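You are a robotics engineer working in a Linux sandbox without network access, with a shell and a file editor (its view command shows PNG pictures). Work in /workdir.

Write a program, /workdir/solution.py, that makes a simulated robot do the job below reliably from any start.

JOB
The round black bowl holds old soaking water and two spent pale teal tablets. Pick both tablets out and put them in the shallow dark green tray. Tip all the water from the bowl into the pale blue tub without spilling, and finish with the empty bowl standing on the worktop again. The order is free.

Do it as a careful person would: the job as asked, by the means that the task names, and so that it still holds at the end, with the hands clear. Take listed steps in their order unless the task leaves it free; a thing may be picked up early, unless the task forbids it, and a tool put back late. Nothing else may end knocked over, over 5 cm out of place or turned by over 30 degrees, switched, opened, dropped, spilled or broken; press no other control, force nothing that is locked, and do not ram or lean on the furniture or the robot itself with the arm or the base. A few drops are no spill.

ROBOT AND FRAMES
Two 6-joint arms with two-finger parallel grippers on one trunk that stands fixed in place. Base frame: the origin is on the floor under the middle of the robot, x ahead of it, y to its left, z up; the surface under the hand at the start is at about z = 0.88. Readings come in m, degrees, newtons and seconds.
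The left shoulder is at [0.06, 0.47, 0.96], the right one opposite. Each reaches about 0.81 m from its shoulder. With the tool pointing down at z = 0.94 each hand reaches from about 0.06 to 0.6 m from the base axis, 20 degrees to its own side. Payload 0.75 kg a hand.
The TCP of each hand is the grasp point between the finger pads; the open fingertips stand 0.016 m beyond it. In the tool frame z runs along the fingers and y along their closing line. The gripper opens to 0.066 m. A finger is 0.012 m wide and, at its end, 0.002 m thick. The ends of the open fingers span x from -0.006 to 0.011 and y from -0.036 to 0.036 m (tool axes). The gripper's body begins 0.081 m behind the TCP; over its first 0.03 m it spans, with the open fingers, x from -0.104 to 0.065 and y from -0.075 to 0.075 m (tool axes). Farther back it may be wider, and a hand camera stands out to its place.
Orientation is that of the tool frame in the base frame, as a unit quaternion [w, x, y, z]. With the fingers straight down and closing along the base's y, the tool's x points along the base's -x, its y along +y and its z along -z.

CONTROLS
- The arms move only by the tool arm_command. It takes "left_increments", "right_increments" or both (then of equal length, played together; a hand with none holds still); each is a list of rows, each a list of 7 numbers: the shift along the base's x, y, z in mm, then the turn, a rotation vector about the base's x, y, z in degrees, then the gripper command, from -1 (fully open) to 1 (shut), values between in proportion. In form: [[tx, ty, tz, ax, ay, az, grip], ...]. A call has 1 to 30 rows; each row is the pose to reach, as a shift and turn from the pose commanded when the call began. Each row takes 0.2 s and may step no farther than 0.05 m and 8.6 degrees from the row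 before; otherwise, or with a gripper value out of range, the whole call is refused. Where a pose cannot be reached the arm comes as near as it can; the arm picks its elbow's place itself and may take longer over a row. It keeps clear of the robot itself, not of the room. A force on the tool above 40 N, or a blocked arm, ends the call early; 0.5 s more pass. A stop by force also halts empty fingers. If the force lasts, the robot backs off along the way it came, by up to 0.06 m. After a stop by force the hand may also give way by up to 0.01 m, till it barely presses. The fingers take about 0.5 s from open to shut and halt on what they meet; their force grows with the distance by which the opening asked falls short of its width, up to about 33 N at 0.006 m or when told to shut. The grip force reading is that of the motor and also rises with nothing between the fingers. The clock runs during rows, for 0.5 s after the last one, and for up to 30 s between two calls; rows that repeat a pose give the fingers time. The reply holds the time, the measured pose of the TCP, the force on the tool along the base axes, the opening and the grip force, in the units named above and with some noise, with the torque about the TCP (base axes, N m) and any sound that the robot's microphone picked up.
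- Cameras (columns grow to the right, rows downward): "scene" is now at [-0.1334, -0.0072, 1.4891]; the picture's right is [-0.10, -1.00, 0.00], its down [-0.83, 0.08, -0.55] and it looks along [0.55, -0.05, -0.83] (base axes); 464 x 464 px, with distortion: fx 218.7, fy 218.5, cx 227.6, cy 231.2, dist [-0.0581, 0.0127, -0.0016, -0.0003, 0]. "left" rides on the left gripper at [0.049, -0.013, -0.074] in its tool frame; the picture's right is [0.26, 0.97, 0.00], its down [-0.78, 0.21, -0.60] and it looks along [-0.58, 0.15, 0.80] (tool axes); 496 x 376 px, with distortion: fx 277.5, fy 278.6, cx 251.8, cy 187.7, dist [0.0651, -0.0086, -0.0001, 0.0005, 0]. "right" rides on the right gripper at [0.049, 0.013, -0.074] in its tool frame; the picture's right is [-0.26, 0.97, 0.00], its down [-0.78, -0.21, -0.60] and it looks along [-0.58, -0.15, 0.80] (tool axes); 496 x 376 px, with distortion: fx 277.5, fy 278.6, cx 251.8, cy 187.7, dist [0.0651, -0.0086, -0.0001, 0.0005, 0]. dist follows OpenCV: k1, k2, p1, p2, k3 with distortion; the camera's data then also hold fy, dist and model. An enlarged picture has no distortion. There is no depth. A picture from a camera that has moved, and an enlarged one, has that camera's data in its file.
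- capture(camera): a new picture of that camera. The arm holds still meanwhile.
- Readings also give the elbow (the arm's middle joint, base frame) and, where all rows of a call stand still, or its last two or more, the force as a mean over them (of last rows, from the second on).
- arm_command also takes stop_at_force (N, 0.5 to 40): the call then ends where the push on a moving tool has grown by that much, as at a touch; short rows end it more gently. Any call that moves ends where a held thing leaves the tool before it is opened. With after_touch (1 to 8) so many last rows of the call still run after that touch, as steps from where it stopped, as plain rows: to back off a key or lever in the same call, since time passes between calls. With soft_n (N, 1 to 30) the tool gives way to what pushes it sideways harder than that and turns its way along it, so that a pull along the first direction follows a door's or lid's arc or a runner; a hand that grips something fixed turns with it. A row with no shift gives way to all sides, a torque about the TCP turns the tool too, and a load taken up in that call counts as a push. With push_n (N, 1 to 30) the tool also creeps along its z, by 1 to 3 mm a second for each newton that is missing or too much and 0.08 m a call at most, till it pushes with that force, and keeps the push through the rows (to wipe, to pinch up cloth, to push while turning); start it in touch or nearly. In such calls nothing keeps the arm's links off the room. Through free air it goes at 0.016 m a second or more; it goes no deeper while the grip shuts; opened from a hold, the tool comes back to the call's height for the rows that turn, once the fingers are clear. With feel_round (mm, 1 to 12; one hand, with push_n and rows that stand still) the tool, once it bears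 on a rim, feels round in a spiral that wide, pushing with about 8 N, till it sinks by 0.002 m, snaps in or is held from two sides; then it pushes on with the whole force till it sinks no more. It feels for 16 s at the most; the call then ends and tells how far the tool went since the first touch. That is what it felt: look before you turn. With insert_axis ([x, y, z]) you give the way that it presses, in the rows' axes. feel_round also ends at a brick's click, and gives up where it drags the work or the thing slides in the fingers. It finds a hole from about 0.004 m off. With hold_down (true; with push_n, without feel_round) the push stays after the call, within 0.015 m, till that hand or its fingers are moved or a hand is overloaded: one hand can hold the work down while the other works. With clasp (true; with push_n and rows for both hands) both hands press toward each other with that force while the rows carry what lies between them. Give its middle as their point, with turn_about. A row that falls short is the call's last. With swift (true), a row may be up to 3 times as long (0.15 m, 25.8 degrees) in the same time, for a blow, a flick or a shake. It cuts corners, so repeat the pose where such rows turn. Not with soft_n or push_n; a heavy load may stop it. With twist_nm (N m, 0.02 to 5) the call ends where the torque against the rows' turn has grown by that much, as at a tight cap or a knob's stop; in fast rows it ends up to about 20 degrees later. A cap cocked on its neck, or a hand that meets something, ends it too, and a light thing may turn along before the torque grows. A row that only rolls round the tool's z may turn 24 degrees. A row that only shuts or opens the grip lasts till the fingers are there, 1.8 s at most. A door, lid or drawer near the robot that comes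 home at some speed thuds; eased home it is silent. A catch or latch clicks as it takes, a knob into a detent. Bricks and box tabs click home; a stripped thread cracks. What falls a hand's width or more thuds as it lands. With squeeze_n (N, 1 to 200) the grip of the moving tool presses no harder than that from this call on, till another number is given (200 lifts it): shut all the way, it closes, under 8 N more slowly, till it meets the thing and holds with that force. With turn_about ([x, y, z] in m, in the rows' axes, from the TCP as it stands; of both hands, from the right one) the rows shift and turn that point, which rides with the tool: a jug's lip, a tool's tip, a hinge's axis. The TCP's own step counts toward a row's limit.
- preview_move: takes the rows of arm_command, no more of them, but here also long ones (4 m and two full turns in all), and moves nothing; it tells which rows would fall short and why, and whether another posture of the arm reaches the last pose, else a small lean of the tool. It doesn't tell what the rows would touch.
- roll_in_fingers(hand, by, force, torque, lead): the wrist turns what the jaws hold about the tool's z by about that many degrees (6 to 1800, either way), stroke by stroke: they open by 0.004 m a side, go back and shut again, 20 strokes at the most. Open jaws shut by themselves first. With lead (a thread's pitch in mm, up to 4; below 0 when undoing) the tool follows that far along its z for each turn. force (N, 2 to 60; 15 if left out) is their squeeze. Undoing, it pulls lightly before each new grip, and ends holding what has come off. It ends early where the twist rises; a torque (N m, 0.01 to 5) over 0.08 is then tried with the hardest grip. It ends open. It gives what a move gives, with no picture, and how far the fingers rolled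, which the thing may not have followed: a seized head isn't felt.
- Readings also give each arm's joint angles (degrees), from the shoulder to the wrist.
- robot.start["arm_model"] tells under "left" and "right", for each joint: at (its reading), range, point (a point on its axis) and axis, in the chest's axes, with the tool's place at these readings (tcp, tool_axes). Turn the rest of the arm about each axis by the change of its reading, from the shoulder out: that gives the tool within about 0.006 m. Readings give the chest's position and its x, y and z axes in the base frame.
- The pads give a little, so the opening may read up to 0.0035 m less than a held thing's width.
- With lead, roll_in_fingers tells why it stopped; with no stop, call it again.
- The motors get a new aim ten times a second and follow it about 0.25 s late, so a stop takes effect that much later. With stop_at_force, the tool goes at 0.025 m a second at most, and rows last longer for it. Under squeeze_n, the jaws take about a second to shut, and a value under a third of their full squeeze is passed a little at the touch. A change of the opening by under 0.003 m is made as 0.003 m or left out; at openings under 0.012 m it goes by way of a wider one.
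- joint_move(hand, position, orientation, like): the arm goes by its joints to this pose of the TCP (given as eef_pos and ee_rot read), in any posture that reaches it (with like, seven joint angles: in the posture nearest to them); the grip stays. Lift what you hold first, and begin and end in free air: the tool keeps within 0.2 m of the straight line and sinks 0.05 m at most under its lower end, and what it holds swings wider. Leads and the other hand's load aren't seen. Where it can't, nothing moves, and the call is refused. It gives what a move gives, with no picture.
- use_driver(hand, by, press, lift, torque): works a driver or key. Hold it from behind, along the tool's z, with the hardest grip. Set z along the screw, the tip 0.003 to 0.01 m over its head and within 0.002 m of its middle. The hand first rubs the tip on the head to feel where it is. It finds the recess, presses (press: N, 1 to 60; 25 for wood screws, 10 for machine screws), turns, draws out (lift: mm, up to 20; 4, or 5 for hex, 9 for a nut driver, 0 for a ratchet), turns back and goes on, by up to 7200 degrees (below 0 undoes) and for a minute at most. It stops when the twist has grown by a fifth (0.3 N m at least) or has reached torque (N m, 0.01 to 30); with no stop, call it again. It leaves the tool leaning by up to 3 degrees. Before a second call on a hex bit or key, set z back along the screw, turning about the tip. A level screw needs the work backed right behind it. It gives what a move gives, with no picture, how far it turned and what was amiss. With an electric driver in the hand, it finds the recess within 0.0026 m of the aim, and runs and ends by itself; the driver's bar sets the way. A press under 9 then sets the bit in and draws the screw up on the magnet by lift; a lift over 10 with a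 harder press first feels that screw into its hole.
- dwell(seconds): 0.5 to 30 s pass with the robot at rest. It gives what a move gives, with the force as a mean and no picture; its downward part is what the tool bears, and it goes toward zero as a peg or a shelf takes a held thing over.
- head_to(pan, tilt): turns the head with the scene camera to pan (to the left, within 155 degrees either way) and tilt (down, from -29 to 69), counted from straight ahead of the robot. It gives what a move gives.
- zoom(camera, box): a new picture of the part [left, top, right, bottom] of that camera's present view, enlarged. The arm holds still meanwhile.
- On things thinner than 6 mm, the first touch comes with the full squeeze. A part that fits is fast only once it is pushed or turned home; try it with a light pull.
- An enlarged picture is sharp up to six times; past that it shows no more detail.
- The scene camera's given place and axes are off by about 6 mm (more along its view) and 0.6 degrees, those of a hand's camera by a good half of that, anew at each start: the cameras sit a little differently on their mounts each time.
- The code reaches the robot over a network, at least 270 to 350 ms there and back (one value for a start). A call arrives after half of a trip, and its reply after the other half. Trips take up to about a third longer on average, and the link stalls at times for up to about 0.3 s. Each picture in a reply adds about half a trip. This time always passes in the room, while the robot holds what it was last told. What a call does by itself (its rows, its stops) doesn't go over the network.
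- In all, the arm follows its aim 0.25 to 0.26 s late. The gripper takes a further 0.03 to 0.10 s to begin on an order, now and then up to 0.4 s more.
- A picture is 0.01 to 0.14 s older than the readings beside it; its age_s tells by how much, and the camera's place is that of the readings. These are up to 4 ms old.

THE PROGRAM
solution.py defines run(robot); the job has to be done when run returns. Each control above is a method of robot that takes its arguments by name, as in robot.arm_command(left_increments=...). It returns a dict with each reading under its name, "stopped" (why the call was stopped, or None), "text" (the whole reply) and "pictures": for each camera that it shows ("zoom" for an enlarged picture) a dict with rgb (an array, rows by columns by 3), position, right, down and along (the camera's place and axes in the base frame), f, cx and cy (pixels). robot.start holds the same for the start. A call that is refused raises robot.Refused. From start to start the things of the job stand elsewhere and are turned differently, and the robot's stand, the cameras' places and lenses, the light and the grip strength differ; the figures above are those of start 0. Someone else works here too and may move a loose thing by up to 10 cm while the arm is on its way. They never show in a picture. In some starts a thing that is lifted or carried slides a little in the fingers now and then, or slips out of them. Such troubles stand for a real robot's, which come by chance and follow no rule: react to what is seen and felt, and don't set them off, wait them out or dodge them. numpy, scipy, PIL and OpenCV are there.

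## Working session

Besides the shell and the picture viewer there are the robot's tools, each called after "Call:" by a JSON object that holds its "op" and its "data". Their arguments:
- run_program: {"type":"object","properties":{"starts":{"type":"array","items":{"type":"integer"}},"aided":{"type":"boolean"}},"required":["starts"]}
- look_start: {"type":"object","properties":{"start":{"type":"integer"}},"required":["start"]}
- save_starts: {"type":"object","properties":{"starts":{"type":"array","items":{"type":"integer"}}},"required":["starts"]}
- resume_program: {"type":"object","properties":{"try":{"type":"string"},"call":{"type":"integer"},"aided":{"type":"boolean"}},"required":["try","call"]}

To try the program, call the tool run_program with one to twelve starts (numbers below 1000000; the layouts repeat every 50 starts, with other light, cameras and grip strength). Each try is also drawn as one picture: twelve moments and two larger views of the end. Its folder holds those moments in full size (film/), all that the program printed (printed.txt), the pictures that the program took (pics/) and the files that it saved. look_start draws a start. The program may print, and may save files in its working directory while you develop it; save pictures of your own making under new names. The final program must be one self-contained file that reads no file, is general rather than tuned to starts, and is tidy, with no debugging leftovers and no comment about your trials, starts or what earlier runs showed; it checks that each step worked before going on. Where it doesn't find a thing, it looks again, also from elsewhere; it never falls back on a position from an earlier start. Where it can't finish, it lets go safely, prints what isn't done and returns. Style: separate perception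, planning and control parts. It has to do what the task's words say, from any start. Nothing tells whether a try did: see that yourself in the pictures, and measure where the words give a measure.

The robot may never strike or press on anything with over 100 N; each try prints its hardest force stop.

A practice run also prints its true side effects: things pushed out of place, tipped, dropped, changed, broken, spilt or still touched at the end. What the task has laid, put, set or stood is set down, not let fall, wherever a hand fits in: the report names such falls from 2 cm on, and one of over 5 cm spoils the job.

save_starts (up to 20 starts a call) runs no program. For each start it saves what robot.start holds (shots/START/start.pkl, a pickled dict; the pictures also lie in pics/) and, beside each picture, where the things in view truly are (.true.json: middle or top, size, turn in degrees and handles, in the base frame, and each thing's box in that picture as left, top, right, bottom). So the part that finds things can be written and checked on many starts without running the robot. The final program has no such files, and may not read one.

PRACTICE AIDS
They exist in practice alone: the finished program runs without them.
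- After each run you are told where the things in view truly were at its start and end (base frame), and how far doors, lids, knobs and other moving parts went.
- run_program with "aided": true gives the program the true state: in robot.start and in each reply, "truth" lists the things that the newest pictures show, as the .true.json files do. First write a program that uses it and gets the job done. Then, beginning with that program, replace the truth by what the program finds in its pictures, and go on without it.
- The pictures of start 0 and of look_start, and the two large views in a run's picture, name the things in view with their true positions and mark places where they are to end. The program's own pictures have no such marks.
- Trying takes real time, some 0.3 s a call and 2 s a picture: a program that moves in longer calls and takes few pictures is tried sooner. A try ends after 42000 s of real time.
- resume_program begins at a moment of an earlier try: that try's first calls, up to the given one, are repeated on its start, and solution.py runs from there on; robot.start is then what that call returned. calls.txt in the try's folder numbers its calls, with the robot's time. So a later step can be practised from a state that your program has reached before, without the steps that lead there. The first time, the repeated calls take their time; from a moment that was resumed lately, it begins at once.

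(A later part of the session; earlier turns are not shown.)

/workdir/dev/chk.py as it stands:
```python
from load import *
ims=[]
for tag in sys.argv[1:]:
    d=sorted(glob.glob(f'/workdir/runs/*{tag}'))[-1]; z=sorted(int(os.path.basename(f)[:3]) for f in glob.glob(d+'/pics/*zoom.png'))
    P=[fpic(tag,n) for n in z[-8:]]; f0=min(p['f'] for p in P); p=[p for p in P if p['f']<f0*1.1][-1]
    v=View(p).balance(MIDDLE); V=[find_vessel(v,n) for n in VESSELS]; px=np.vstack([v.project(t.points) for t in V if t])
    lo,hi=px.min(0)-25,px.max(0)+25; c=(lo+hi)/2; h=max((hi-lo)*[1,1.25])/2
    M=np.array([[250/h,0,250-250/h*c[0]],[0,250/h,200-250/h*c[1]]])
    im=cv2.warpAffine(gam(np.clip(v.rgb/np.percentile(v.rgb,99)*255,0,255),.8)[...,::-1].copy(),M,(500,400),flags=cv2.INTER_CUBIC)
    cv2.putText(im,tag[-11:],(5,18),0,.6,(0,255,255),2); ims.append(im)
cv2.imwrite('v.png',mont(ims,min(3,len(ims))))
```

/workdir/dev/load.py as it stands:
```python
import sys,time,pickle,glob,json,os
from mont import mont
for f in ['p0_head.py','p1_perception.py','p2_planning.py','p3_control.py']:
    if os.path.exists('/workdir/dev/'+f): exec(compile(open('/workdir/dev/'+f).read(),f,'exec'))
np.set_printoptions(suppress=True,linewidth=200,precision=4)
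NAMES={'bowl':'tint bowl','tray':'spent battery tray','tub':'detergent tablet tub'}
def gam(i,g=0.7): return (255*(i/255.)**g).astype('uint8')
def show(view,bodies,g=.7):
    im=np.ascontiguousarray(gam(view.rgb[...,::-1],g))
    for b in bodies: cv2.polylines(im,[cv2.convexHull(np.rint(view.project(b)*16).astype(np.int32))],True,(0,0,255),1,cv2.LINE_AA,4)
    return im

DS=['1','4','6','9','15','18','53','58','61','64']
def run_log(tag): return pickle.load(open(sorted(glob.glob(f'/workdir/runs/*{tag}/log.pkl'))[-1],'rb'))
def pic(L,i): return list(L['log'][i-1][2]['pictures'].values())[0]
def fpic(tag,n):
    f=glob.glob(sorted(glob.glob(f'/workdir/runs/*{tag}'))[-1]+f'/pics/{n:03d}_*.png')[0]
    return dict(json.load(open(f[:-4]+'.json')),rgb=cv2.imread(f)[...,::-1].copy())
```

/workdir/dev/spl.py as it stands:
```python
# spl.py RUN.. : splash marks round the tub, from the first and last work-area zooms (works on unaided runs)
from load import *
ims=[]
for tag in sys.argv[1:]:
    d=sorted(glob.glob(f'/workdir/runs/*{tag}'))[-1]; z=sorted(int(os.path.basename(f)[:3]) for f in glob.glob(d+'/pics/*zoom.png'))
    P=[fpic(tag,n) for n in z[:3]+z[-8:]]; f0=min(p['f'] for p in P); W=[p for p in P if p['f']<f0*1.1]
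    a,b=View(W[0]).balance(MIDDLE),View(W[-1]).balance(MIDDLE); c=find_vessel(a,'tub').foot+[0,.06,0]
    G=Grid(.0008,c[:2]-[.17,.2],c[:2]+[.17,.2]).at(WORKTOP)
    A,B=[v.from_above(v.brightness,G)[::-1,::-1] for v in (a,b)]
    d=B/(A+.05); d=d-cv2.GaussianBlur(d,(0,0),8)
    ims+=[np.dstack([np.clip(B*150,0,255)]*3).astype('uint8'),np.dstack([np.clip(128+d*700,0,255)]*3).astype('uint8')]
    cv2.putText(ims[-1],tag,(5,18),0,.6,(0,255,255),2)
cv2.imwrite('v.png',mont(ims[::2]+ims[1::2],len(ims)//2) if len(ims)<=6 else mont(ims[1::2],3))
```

View /workdir/dev/v.png

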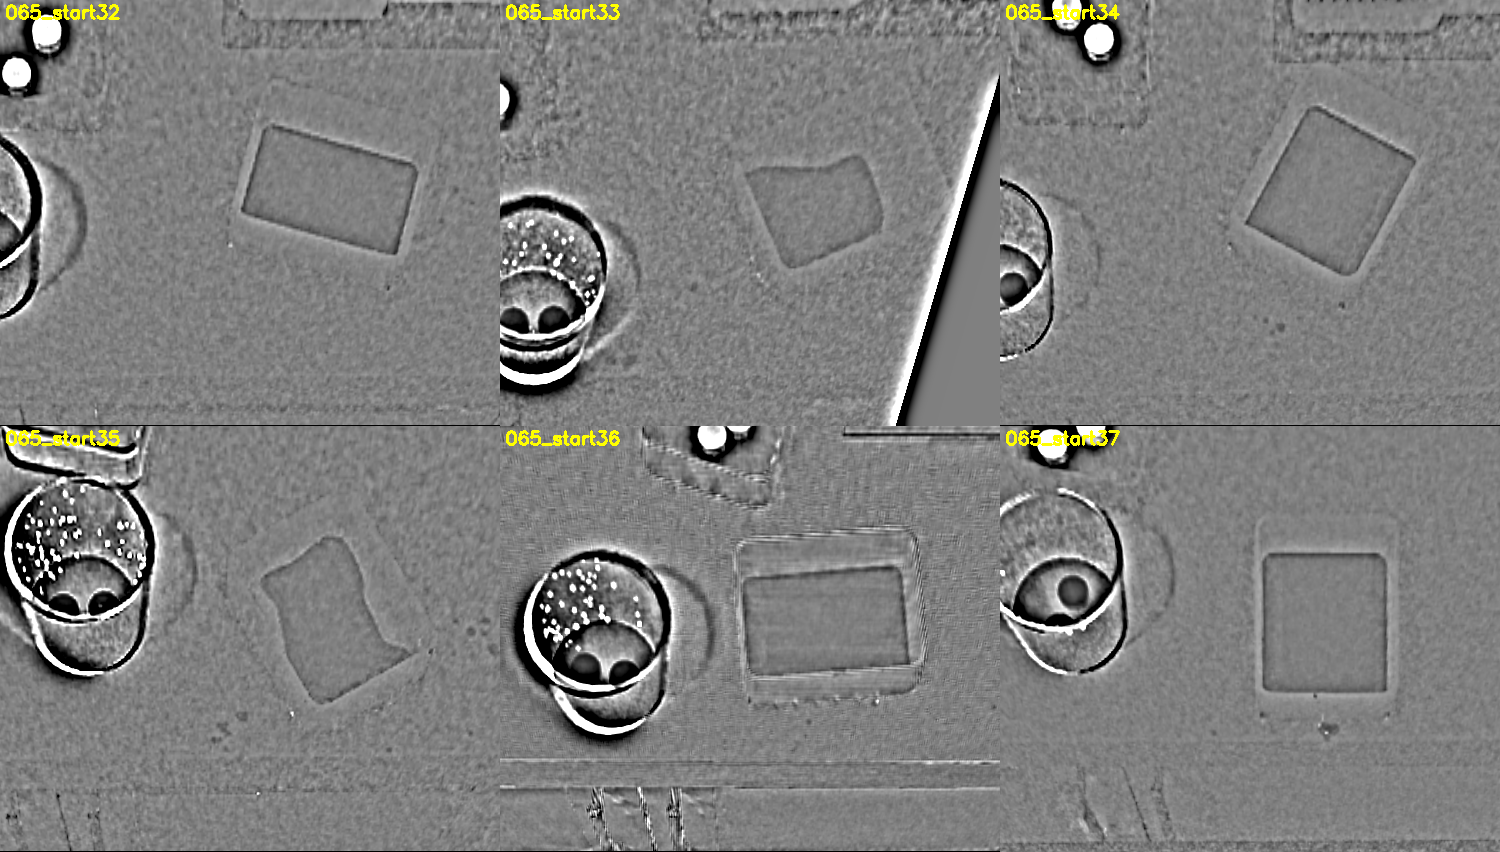

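Call:
{"op": "run_program", "data": {"starts": [38,39,40,41,42,43]}}

```text
start 38: the program ran to its end; ended at 481 s after 278 calls; force stops 0; side effects: none; picture: runs/066_start38/film.png
truly, at the start (base frame, m): cleaning tablet middle [0.379, -0.054, 0.888], turned -109.0 degrees; spent battery tray middle [0.468, 0.154, 0.895], turned 68.0 degrees; cleaning tablet middle [0.389, -0.024, 0.888], turned -109.0 degrees; tint bowl middle [0.384, -0.039, 0.91], turned -109.0 degrees; detergent tablet tub middle [0.383, -0.202, 0.897], turned -171.0 degrees; nail polish cap middle [0.596, 0.515, 0.936], turned -63.0 degrees; nail polish cap middle [0.608, 0.56, 0.936], turned -72.0 degrees; nail polish cap middle [0.596, 0.605, 0.936], turned -81.0 degrees; nail polish bottle middle [0.596, 0.515, 0.905], turned -63.0 degrees; clip tray middle [0.418, 0.75, 0.892], turned -90.0 degrees; hair clip jaw middle [0.414, 0.755, 0.888], turned to -0.0 degrees (shut 0.0, open 20.0); hair clip middle [0.423, 0.758, 0.89], turned -85.0 degrees; nail polish bottle middle [0.608, 0.56, 0.905], turned -72.0 degrees; nail polish bottle middle [0.596, 0.605, 0.905], turned -81.0 degrees; nail polish cap middle [0.608, 0.65, 0.936], turned -90.0 degrees; nail lamp middle [0.623, 0.36, 0.922], turned -90.0 degrees
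truly, at the end (base frame, m): cleaning tablet middle [0.468, 0.156, 0.887], turned -105.0 degrees; spent battery tray middle [0.468, 0.153, 0.895], turned 68.0 degrees; cleaning tablet middle [0.47, 0.123, 0.887], turned -84.0 degrees; tint bowl middle [0.378, -0.034, 0.91], turned -115.0 degrees; detergent tablet tub middle [0.383, -0.202, 0.897], turned -171.0 degrees; brush cup middle [0.448, -0.63, 0.928], turned 0.0 degrees; nail polish cap middle [0.596, 0.515, 0.936], turned -63.0 degrees; nail polish cap middle [0.608, 0.56, 0.936], turned -72.0 degrees; heated hair brush switch middle [0.598, -0.371, 0.916], slid to -0.0 (shut 0.0, open 0.013); powder brush middle [0.42, -0.75, 0.888], turned 0.0 degrees; nail polish cap middle [0.596, 0.605, 0.936], turned -81.0 degrees; nail polish bottle middle [0.596, 0.515, 0.905], turned -63.0 degrees; comb middle [0.583, -0.55, 0.883], turned -90.0 degrees; clip tray middle [0.418, 0.75, 0.892], turned -90.0 degrees; hair clip jaw middle [0.414, 0.755, 0.888], turned to -0.0 degrees (shut 0.0, open 20.0); nail polish bottle middle [0.608, 0.56, 0.905], turned -72.0 degrees
truly, parts that move: hair clip jaw turns from 0 (shut) to 20 (open) degrees: -0 at the start, -0 to -0 on the way, -0 at the end; hair clip jaw turns from 0 (shut) to 20 (open) degrees: -0 at the start, -0 to -0 on the way, -0 at the end; hair clip jaw turns from 0 (shut) to 20 (open) degrees: -0 at the start, -0 to -0 on the way, -0 at the end; heated hair brush switch slides from 0 (shut) to 13 (open) mm: -0 at the start, -0 to -0 on the way, -0 at the end; nail lamp start button slides from 0 (shut) to 3 (open) mm: -0 at the start, -0 to -0 on the way, -0 at the end; felt bit turns from 0 (shut) to 360 (open) degrees: -0 at the start, -0 to -0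 on the way, -0 at the end; powder compact lid turns from 0 (shut) to 125 (open) degrees: -0 at the start, -0 to -0 on the way, -0 at the end; wax warmer dial turns from 0 (shut) to 240 (open) degrees: 0 at the start, 0 to 0 on the way, 0 at the end
Done.

start 39: the program ran to its end; ended at 364 s after 230 calls; force stops 0; side effects: none; picture: runs/066_start39/film.png
truly, at the start (base frame, m): cleaning tablet middle [0.367, 0.097, 0.888], turned -45.0 degrees; spent battery tray middle [0.547, 0.075, 0.895], turned 73.0 degrees; cleaning tablet middle [0.345, 0.119, 0.888], turned -45.0 degrees; tint bowl middle [0.356, 0.108, 0.91], turned -45.0 degrees; detergent tablet tub middle [0.475, -0.074, 0.897], turned -175.0 degrees; brush cup middle [0.448, -0.53, 0.928], turned 0.0 degrees; powder brush middle [0.42, -0.65, 0.888], turned 0.0 degrees; powder brush middle [0.42, -0.685, 0.888], turned 0.0 degrees; comb middle [0.583, -0.45, 0.883], turned -90.0 degrees; press-on nail holder middle [0.578, 0.28, 0.894], turned -90.0 degrees; nail lamp start button middle [0.593, 0.415, 0.968], slid to -0.0 (shut 0.0, open 0.003); press-on nail holder middle [0.633, 0.28, 0.894], turned -90.0 degrees
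truly, at the end (base frame, m): cleaning tablet middle [0.578, 0.082, 0.887], turned 0.0 degrees; spent battery tray middle [0.547, 0.075, 0.895], turned 73.0 degrees; cleaning tablet middle [0.541, 0.073, 0.887], turned -31.0 degrees; tint bowl middle [0.356, 0.102, 0.91], turned -54.0 degrees; detergent tablet tub middle [0.475, -0.074, 0.897], turned -175.0 degrees; brush cup middle [0.448, -0.53, 0.928], turned 0.0 degrees; powder brush middle [0.42, -0.65, 0.888], turned 0.0 degrees; powder brush middle [0.42, -0.685, 0.888], turned 0.0 degrees; comb middle [0.583, -0.45, 0.883], turned -90.0 degrees; nail polish cap middle [0.596, 0.615, 0.936], turned -63.0 degrees; nail lamp middle [0.623, 0.46, 0.922], turned -90.0 degrees; nail polish bottle middle [0.596, 0.615, 0.905], turned -63.0 degrees; nail polish cap middle [0.608, 0.66, 0.936], turned -72.0 degrees; press-on nail holder middle [0.578, 0.28, 0.894], turned -90.0 degrees
truly, parts that move: nail lamp start button slides from 0 (shut) to 3 (open) mm: -0 at the start, -0 to -0 on the way, -0 at the end; heated hair brush switch slides from 0 (shut) to 13 (open) mm: -0 at the start, -0 to -0 on the way, -0 at the end; powder compact lid turns from 0 (shut) to 125 (open) degrees: -0 at the start, -0 to -0 on the way, -0 at the end; make-up mirror switch slides from 0 (shut) to 13 (open) mm: 0 at the start, 0 to 0 on the way, 0 at the end; brush washer start button slides from 0 (shut) to 3 (open) mm: -0 at the start, -0 to -0 on the way, -0 at the end; scrub disc turns from 0 (shut) to 360 (open) degrees: -0 at the start, -0 to -0 on the way, -0 at the end; felt bit turns from 0 (shut) to 360 (open) degrees: -0 at the start, -0 to -0 on the way, -0 at the end; make-up mirror head turns from 0 (shut) to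 30 (open) degrees: 0 at the start, 0 to 0 on the way, 0 at the end
Done.

start 40: the program ran to its end; ended at 479 s after 301 calls; force stops 0; side effects: none; picture: runs/066_start40/film.png
truly, at the start (base frame, m): cleaning tablet middle [0.328, 0.144, 0.888], turned 112.0 degrees; spent battery tray middle [0.538, 0.0, 0.895], turned -174.0 degrees; cleaning tablet middle [0.34, 0.114, 0.888], turned 112.0 degrees; tint bowl middle [0.334, 0.129, 0.91], turned 111.0 degrees; detergent tablet tub middle [0.364, -0.185, 0.897], turned 40.0 degrees; brush cup middle [0.448, -0.63, 0.928], turned 0.0 degrees; nail lamp start button middle [0.593, 0.315, 0.968], slid to -0.0 (shut 0.0, open 0.003); press-on nail holder middle [0.578, 0.18, 0.894], turned -90.0 degrees; heated hair brush switch middle [0.598, -0.371, 0.916], slid to -0.0 (shut 0.0, open 0.013); powder brush middle [0.42, -0.75, 0.888], turned 0.0 degrees; comb middle [0.583, -0.55, 0.883], turned -90.0 degrees; press-on nail holder middle [0.633, 0.18, 0.894], turned -90.0 degrees; powder brush middle [0.42, -0.785, 0.888], turned 0.0 degrees; nail lamp middle [0.623, 0.36, 0.922], turned -90.0 degrees; heated hair brush middle [0.598, -0.28, 0.901], turned -90.0 degrees; heat mat middle [0.598, -0.28, 0.881], turned -90.0 degrees
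truly, at the end (base frame, m): cleaning tablet middle [0.552, -0.008, 0.887], turned 124.0 degrees; spent battery tray middle [0.538, 0.0, 0.895], turned -174.0 degrees; cleaning tablet middle [0.549, 0.029, 0.887], turned 122.0 degrees; tint bowl middle [0.336, 0.127, 0.91], turned 108.0 degrees; detergent tablet tub middle [0.364, -0.185, 0.897], turned 40.0 degrees; brush cup middle [0.448, -0.63, 0.928], turned 0.0 degrees; nail polish cap middle [0.596, 0.515, 0.936], turned -63.0 degrees; nail lamp start button middle [0.593, 0.315, 0.968], slid to -0.0 (shut 0.0, open 0.003); nail polish cap middle [0.608, 0.56, 0.936], turned -72.0 degrees; nail polish cap middle [0.596, 0.605, 0.936], turned -81.0 degrees; heated hair brush switch middle [0.598, -0.371, 0.916], slid to -0.0 (shut 0.0, open 0.013); nail polish bottle middle [0.596, 0.515, 0.905], turned -63.0 degrees; powder brush middle [0.42, -0.75, 0.888], turned 0.0 degrees; comb middle [0.583, -0.55, 0.883], turned -90.0 degrees; clip tray middle [0.418, 0.75, 0.892], turned -90.0 degrees; hair clip jaw middle [0.414, 0.755, 0.888], turned to -0.0 degrees (shut 0.0, open 20.0)
truly, parts that move: nail lamp start button slides from 0 (shut) to 3 (open) mm: -0 at the start, -0 to -0 on the way, -0 at the end; heated hair brush switch slides from 0 (shut) to 13 (open) mm: -0 at the start, -0 to -0 on the way, -0 at the end; hair clip jaw turns from 0 (shut) to 20 (open) degrees: -0 at the start, -0 to -0 on the way, -0 at the end; powder compact lid turns from 0 (shut) to 125 (open) degrees: -0 at the start, -0 to -0 on the way, -0 at the end; make-up mirror head turns from 0 (shut) to 30 (open) degrees: 0 at the start, 0 to 0 on the way, 0 at the end; make-up mirror switch slides from 0 (shut) to 13 (open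) mm: 0 at the start, 0 to 0 on the way, 0 at the end; brush washer start button slides from 0 (shut) to 3 (open) mm: -0 at the start, -0 to -0 on the way, -0 at the end; felt bit turns from 0 (shut) to 360 (open) degrees: -0 at the start, -0 to -0 on the way, -0 at the end
Done.

start 41: the program ran to its end; ended at 384 s after 234 calls; force stops 0; side effects: none; picture: runs/066_start41/film.png
truly, at the start (base frame, m): cleaning tablet middle [0.28, 0.094, 0.888], turned -155.0 degrees; spent battery tray middle [0.508, 0.086, 0.895], turned 92.0 degrees; cleaning tablet middle [0.31, 0.108, 0.888], turned -156.0 degrees; tint bowl middle [0.295, 0.101, 0.91], turned -156.0 degrees; detergent tablet tub middle [0.337, -0.118, 0.897], turned 121.0 degrees; brush cup middle [0.398, -0.58, 0.928], turned 0.0 degrees; powder brush middle [0.37, -0.7, 0.888], turned 0.0 degrees; comb middle [0.533, -0.5, 0.883], turned -90.0 degrees; powder brush middle [0.37, -0.735, 0.888], turned 0.0 degrees; press-on nail holder middle [0.528, 0.23, 0.894], turned -90.0 degrees; nail lamp start button middle [0.543, 0.365, 0.968], slid to -0.0 (shut 0.0, open 0.003); press-on nail holder middle [0.583, 0.23, 0.894], turned -90.0 degrees; heat mat middle [0.548, -0.23, 0.881], turned -90.0 degrees; wig stand middle [0.728, -0.4, 1.048], turned -90.0 degrees; heated hair brush middle [0.548, -0.23, 0.901], turned -90.0 degrees
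truly, at the end (base frame, m): cleaning tablet middle [0.514, 0.073, 0.887], turned 118.0 degrees; spent battery tray middle [0.508, 0.086, 0.895], turned 92.0 degrees; cleaning tablet middle [0.536, 0.101, 0.887], turned -168.0 degrees; tint bowl middle [0.29, 0.097, 0.91], turned -160.0 degrees; detergent tablet tub middle [0.337, -0.118, 0.897], turned 121.0 degrees; brush cup middle [0.398, -0.58, 0.928], turned 0.0 degrees; nail lamp start button middle [0.543, 0.365, 0.968], slid to -0.0 (shut 0.0, open 0.003); nail polish cap middle [0.546, 0.565, 0.936], turned -63.0 degrees; powder brush middle [0.37, -0.7, 0.888], turned 0.0 degrees; comb middle [0.533, -0.5, 0.883], turned -90.0 degrees; nail polish cap middle [0.558, 0.61, 0.936], turned -72.0 degrees; powder brush middle [0.37, -0.735, 0.888], turned 0.0 degrees; nail lamp middle [0.573, 0.41, 0.922], turned -90.0 degrees; nail polish bottle middle [0.546, 0.565, 0.905], turned -63.0 degrees; nail polish cap middle [0.546, 0.655, 0.936], turned -81.0 degrees; nail polish bottle middle [0.558, 0.61, 0.905], turned -72.0 degrees
truly, parts that move: nail lamp start button slides from 0 (shut) to 3 (open) mm: -0 at the start, -0 to -0 on the way, -0 at the end; heated hair brush switch slides from 0 (shut) to 13 (open) mm: -0 at the start, -0 to -0 on the way, -0 at the end; wax warmer dial turns from 0 (shut) to 240 (open) degrees: 0 at the start, 0 to 0 on the way, 0 at the end; powder compact lid turns from 0 (shut) to 125 (open) degrees: -0 at the start, -0 to -0 on the way, -0 at the end; brush washer start button slides from 0 (shut) to 3 (open) mm: -0 at the start, -0 to -0 on the way, -0 at the end; make-up mirror head turns from 0 (shut) to 30 (open) degrees: 0 at the start, 0 to 0 on the way, 0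 at the end; make-up mirror switch slides from 0 (shut) to 13 (open) mm: 0 at the start, 0 to 0 on the way, 0 at the end; felt bit turns from 0 (shut) to 360 (open) degrees: -0 at the start, -0 to -0 on the way, -0 at the end
Done.

start 42: the program ran to its end; ended at 408 s after 241 calls; force stops 0; side effects: none; picture: runs/066_start42/film.png
truly, at the start (base frame, m): cleaning tablet middle [0.293, 0.133, 0.888], turned 160.0 degrees; spent battery tray middle [0.512, 0.042, 0.895], turned -111.0 degrees; cleaning tablet middle [0.323, 0.121, 0.888], turned 160.0 degrees; tint bowl middle [0.308, 0.127, 0.91], turned 160.0 degrees; detergent tablet tub middle [0.329, -0.064, 0.897], turned 88.0 degrees; brush cup middle [0.398, -0.58, 0.928], turned 0.0 degrees; press-on nail holder middle [0.528, 0.23, 0.894], turned -90.0 degrees; powder brush middle [0.37, -0.7, 0.888], turned 0.0 degrees; nail lamp start button middle [0.543, 0.365, 0.968], slid to -0.0 (shut 0.0, open 0.003); comb middle [0.533, -0.5, 0.883], turned -90.0 degrees; powder brush middle [0.37, -0.735, 0.888], turned 0.0 degrees; press-on nail holder middle [0.583, 0.23, 0.894], turned -90.0 degrees; nail lamp middle [0.573, 0.41, 0.922], turned -90.0 degrees; wig stand middle [0.728, -0.4, 1.048], turned -90.0 degrees; heat mat middle [0.548, -0.23, 0.881], turned -90.0 degrees; heated hair brush middle [0.548, -0.23, 0.901], turned -90.0 degrees
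truly, at the end (base frame, m): cleaning tablet middle [0.544, 0.046, 0.887], turned -173.0 degrees; spent battery tray middle [0.512, 0.042, 0.895], turned -111.0 degrees; cleaning tablet middle [0.51, 0.036, 0.887], turned 140.0 degrees; tint bowl middle [0.299, 0.126, 0.91], turned 166.0 degrees; detergent tablet tub middle [0.329, -0.064, 0.897], turned 88.0 degrees; brush cup middle [0.398, -0.58, 0.928], turned 0.0 degrees; nail lamp start button middle [0.543, 0.365, 0.968], slid to -0.0 (shut 0.0, open 0.003); nail polish cap middle [0.546, 0.565, 0.936], turned -63.0 degrees; comb middle [0.533, -0.5, 0.883], turned -90.0 degrees; powder brush middle [0.37, -0.7, 0.888], turned 0.0 degrees; nail polish cap middle [0.558, 0.61, 0.936], turned -72.0 degrees; nail polish bottle middle [0.546, 0.565, 0.905], turned -63.0 degrees; nail lamp middle [0.573, 0.41, 0.922], turned -90.0 degrees; powder brush middle [0.37, -0.735, 0.888], turned 0.0 degrees; nail polish cap middle [0.546, 0.655, 0.936], turned -81.0 degrees; nail polish bottle middle [0.558, 0.61, 0.905], turned -72.0 degrees
truly, parts that move: nail lamp start button slides from 0 (shut) to 3 (open) mm: -0 at the start, -0 to -0 on the way, -0 at the end; heated hair brush switch slides from 0 (shut) to 13 (open) mm: -0 at the start, -0 to -0 on the way, -0 at the end; wax warmer dial turns from 0 (shut) to 240 (open) degrees: 0 at the start, 0 to 0 on the way, 0 at the end; powder compact lid turns from 0 (shut) to 125 (open) degrees: -0 at the start, -0 to -0 on the way, -0 at the end; make-up mirror switch slides from 0 (shut) to 13 (open) mm: 0 at the start, 0 to 0 on the way, 0 at the end; brush washer start button slides from 0 (shut) to 3 (open) mm: -0 at the start, -0 to -0 on the way, -0 at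 the end; make-up mirror head turns from 0 (shut) to 30 (open) degrees: 0 at the start, 0 to 0 on the way, 0 at the end; scrub disc turns from 0 (shut) to 360 (open) degrees: -0 at the start, -0 to -0 on the way, -0 at the end
Done.

start 43: the program ran to its end; ended at 587 s after 331 calls; force stops 0; side effects: none; picture: runs/066_start43/film.png
truly, at the start (base frame, m): cleaning tablet middle [0.367, -0.001, 0.888], turned -161.0 degrees; spent battery tray middle [0.541, 0.043, 0.895], turned -105.0 degrees; cleaning tablet middle [0.397, 0.009, 0.888], turned -161.0 degrees; tint bowl middle [0.382, 0.004, 0.91], turned -161.0 degrees; detergent tablet tub middle [0.464, -0.231, 0.897], turned -57.0 degrees; heated hair brush middle [0.598, -0.28, 0.901], turned -90.0 degrees; heat mat middle [0.598, -0.28, 0.881], turned -90.0 degrees; press-on nail holder middle [0.578, 0.18, 0.894], turned -90.0 degrees; heated hair brush switch middle [0.598, -0.371, 0.916], slid to -0.0 (shut 0.0, open 0.013); nail lamp start button middle [0.593, 0.315, 0.968], slid to -0.0 (shut 0.0, open 0.003)
truly, at the end (base frame, m): cleaning tablet middle [0.567, 0.016, 0.887], turned 126.0 degrees; spent battery tray middle [0.544, 0.044, 0.895], turned -105.0 degrees; cleaning tablet middle [0.54, 0.043, 0.887], turned 171.0 degrees; tint bowl middle [0.367, 0.024, 0.91], turned -156.0 degrees; detergent tablet tub middle [0.464, -0.231, 0.897], turned -57.0 degrees; brush cup middle [0.448, -0.63, 0.928], turned 0.0 degrees; nail polish cap middle [0.596, 0.515, 0.936], turned -63.0 degrees; powder brush middle [0.42, -0.75, 0.888], turned 0.0 degrees; heated hair brush switch middle [0.598, -0.371, 0.916], slid to -0.0 (shut 0.0, open 0.013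); nail polish cap middle [0.608, 0.56, 0.936], turned -72.0 degrees; comb middle [0.583, -0.55, 0.883], turned -90.0 degrees; nail polish cap middle [0.596, 0.605, 0.936], turned -81.0 degrees; nail polish bottle middle [0.596, 0.515, 0.905], turned -63.0 degrees; powder brush middle [0.42, -0.785, 0.888], turned 0.0 degrees; clip tray middle [0.418, 0.75, 0.892], turned -90.0 degrees; nail polish bottle middle [0.608, 0.56, 0.905], turned -72.0 degrees
truly, parts that move: heated hair brush switch slides from 0 (shut) to 13 (open) mm: -0 at the start, -0 to -0 on the way, -0 at the end; nail lamp start button slides from 0 (shut) to 3 (open) mm: -0 at the start, -0 to -0 on the way, -0 at the end; hair clip jaw turns from 0 (shut) to 20 (open) degrees: -0 at the start, -0 to -0 on the way, -0 at the end; powder compact lid turns from 0 (shut) to 125 (open) degrees: -0 at the start, -0 to -0 on the way, -0 at the end; make-up mirror switch slides from 0 (shut) to 13 (open) mm: 0 at the start, 0 to 0 on the way, 0 at the end; brush washer start button slides from 0 (shut) to 3 (open) mm: -0 at the start, -0 to -0 on the way, -0 at the end; make-up mirror head turns from 0 (shut) to 30 (open) degrees: 0 at the start, 0 to 0 on the way, 0 at the end; felt bit turns from 0 (shut) to 360 (open) degrees: -0 at the start, -0 to -0 on the way, -0 at the end
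Done.
```

```bash
cd /workdir/dev; python spl.py 066_start{38,39,40,41,42,43}; cp v.png v_spl.png; python chk.py 066_start{38,39,40,41,42,43}
```

```text
(no output)
```

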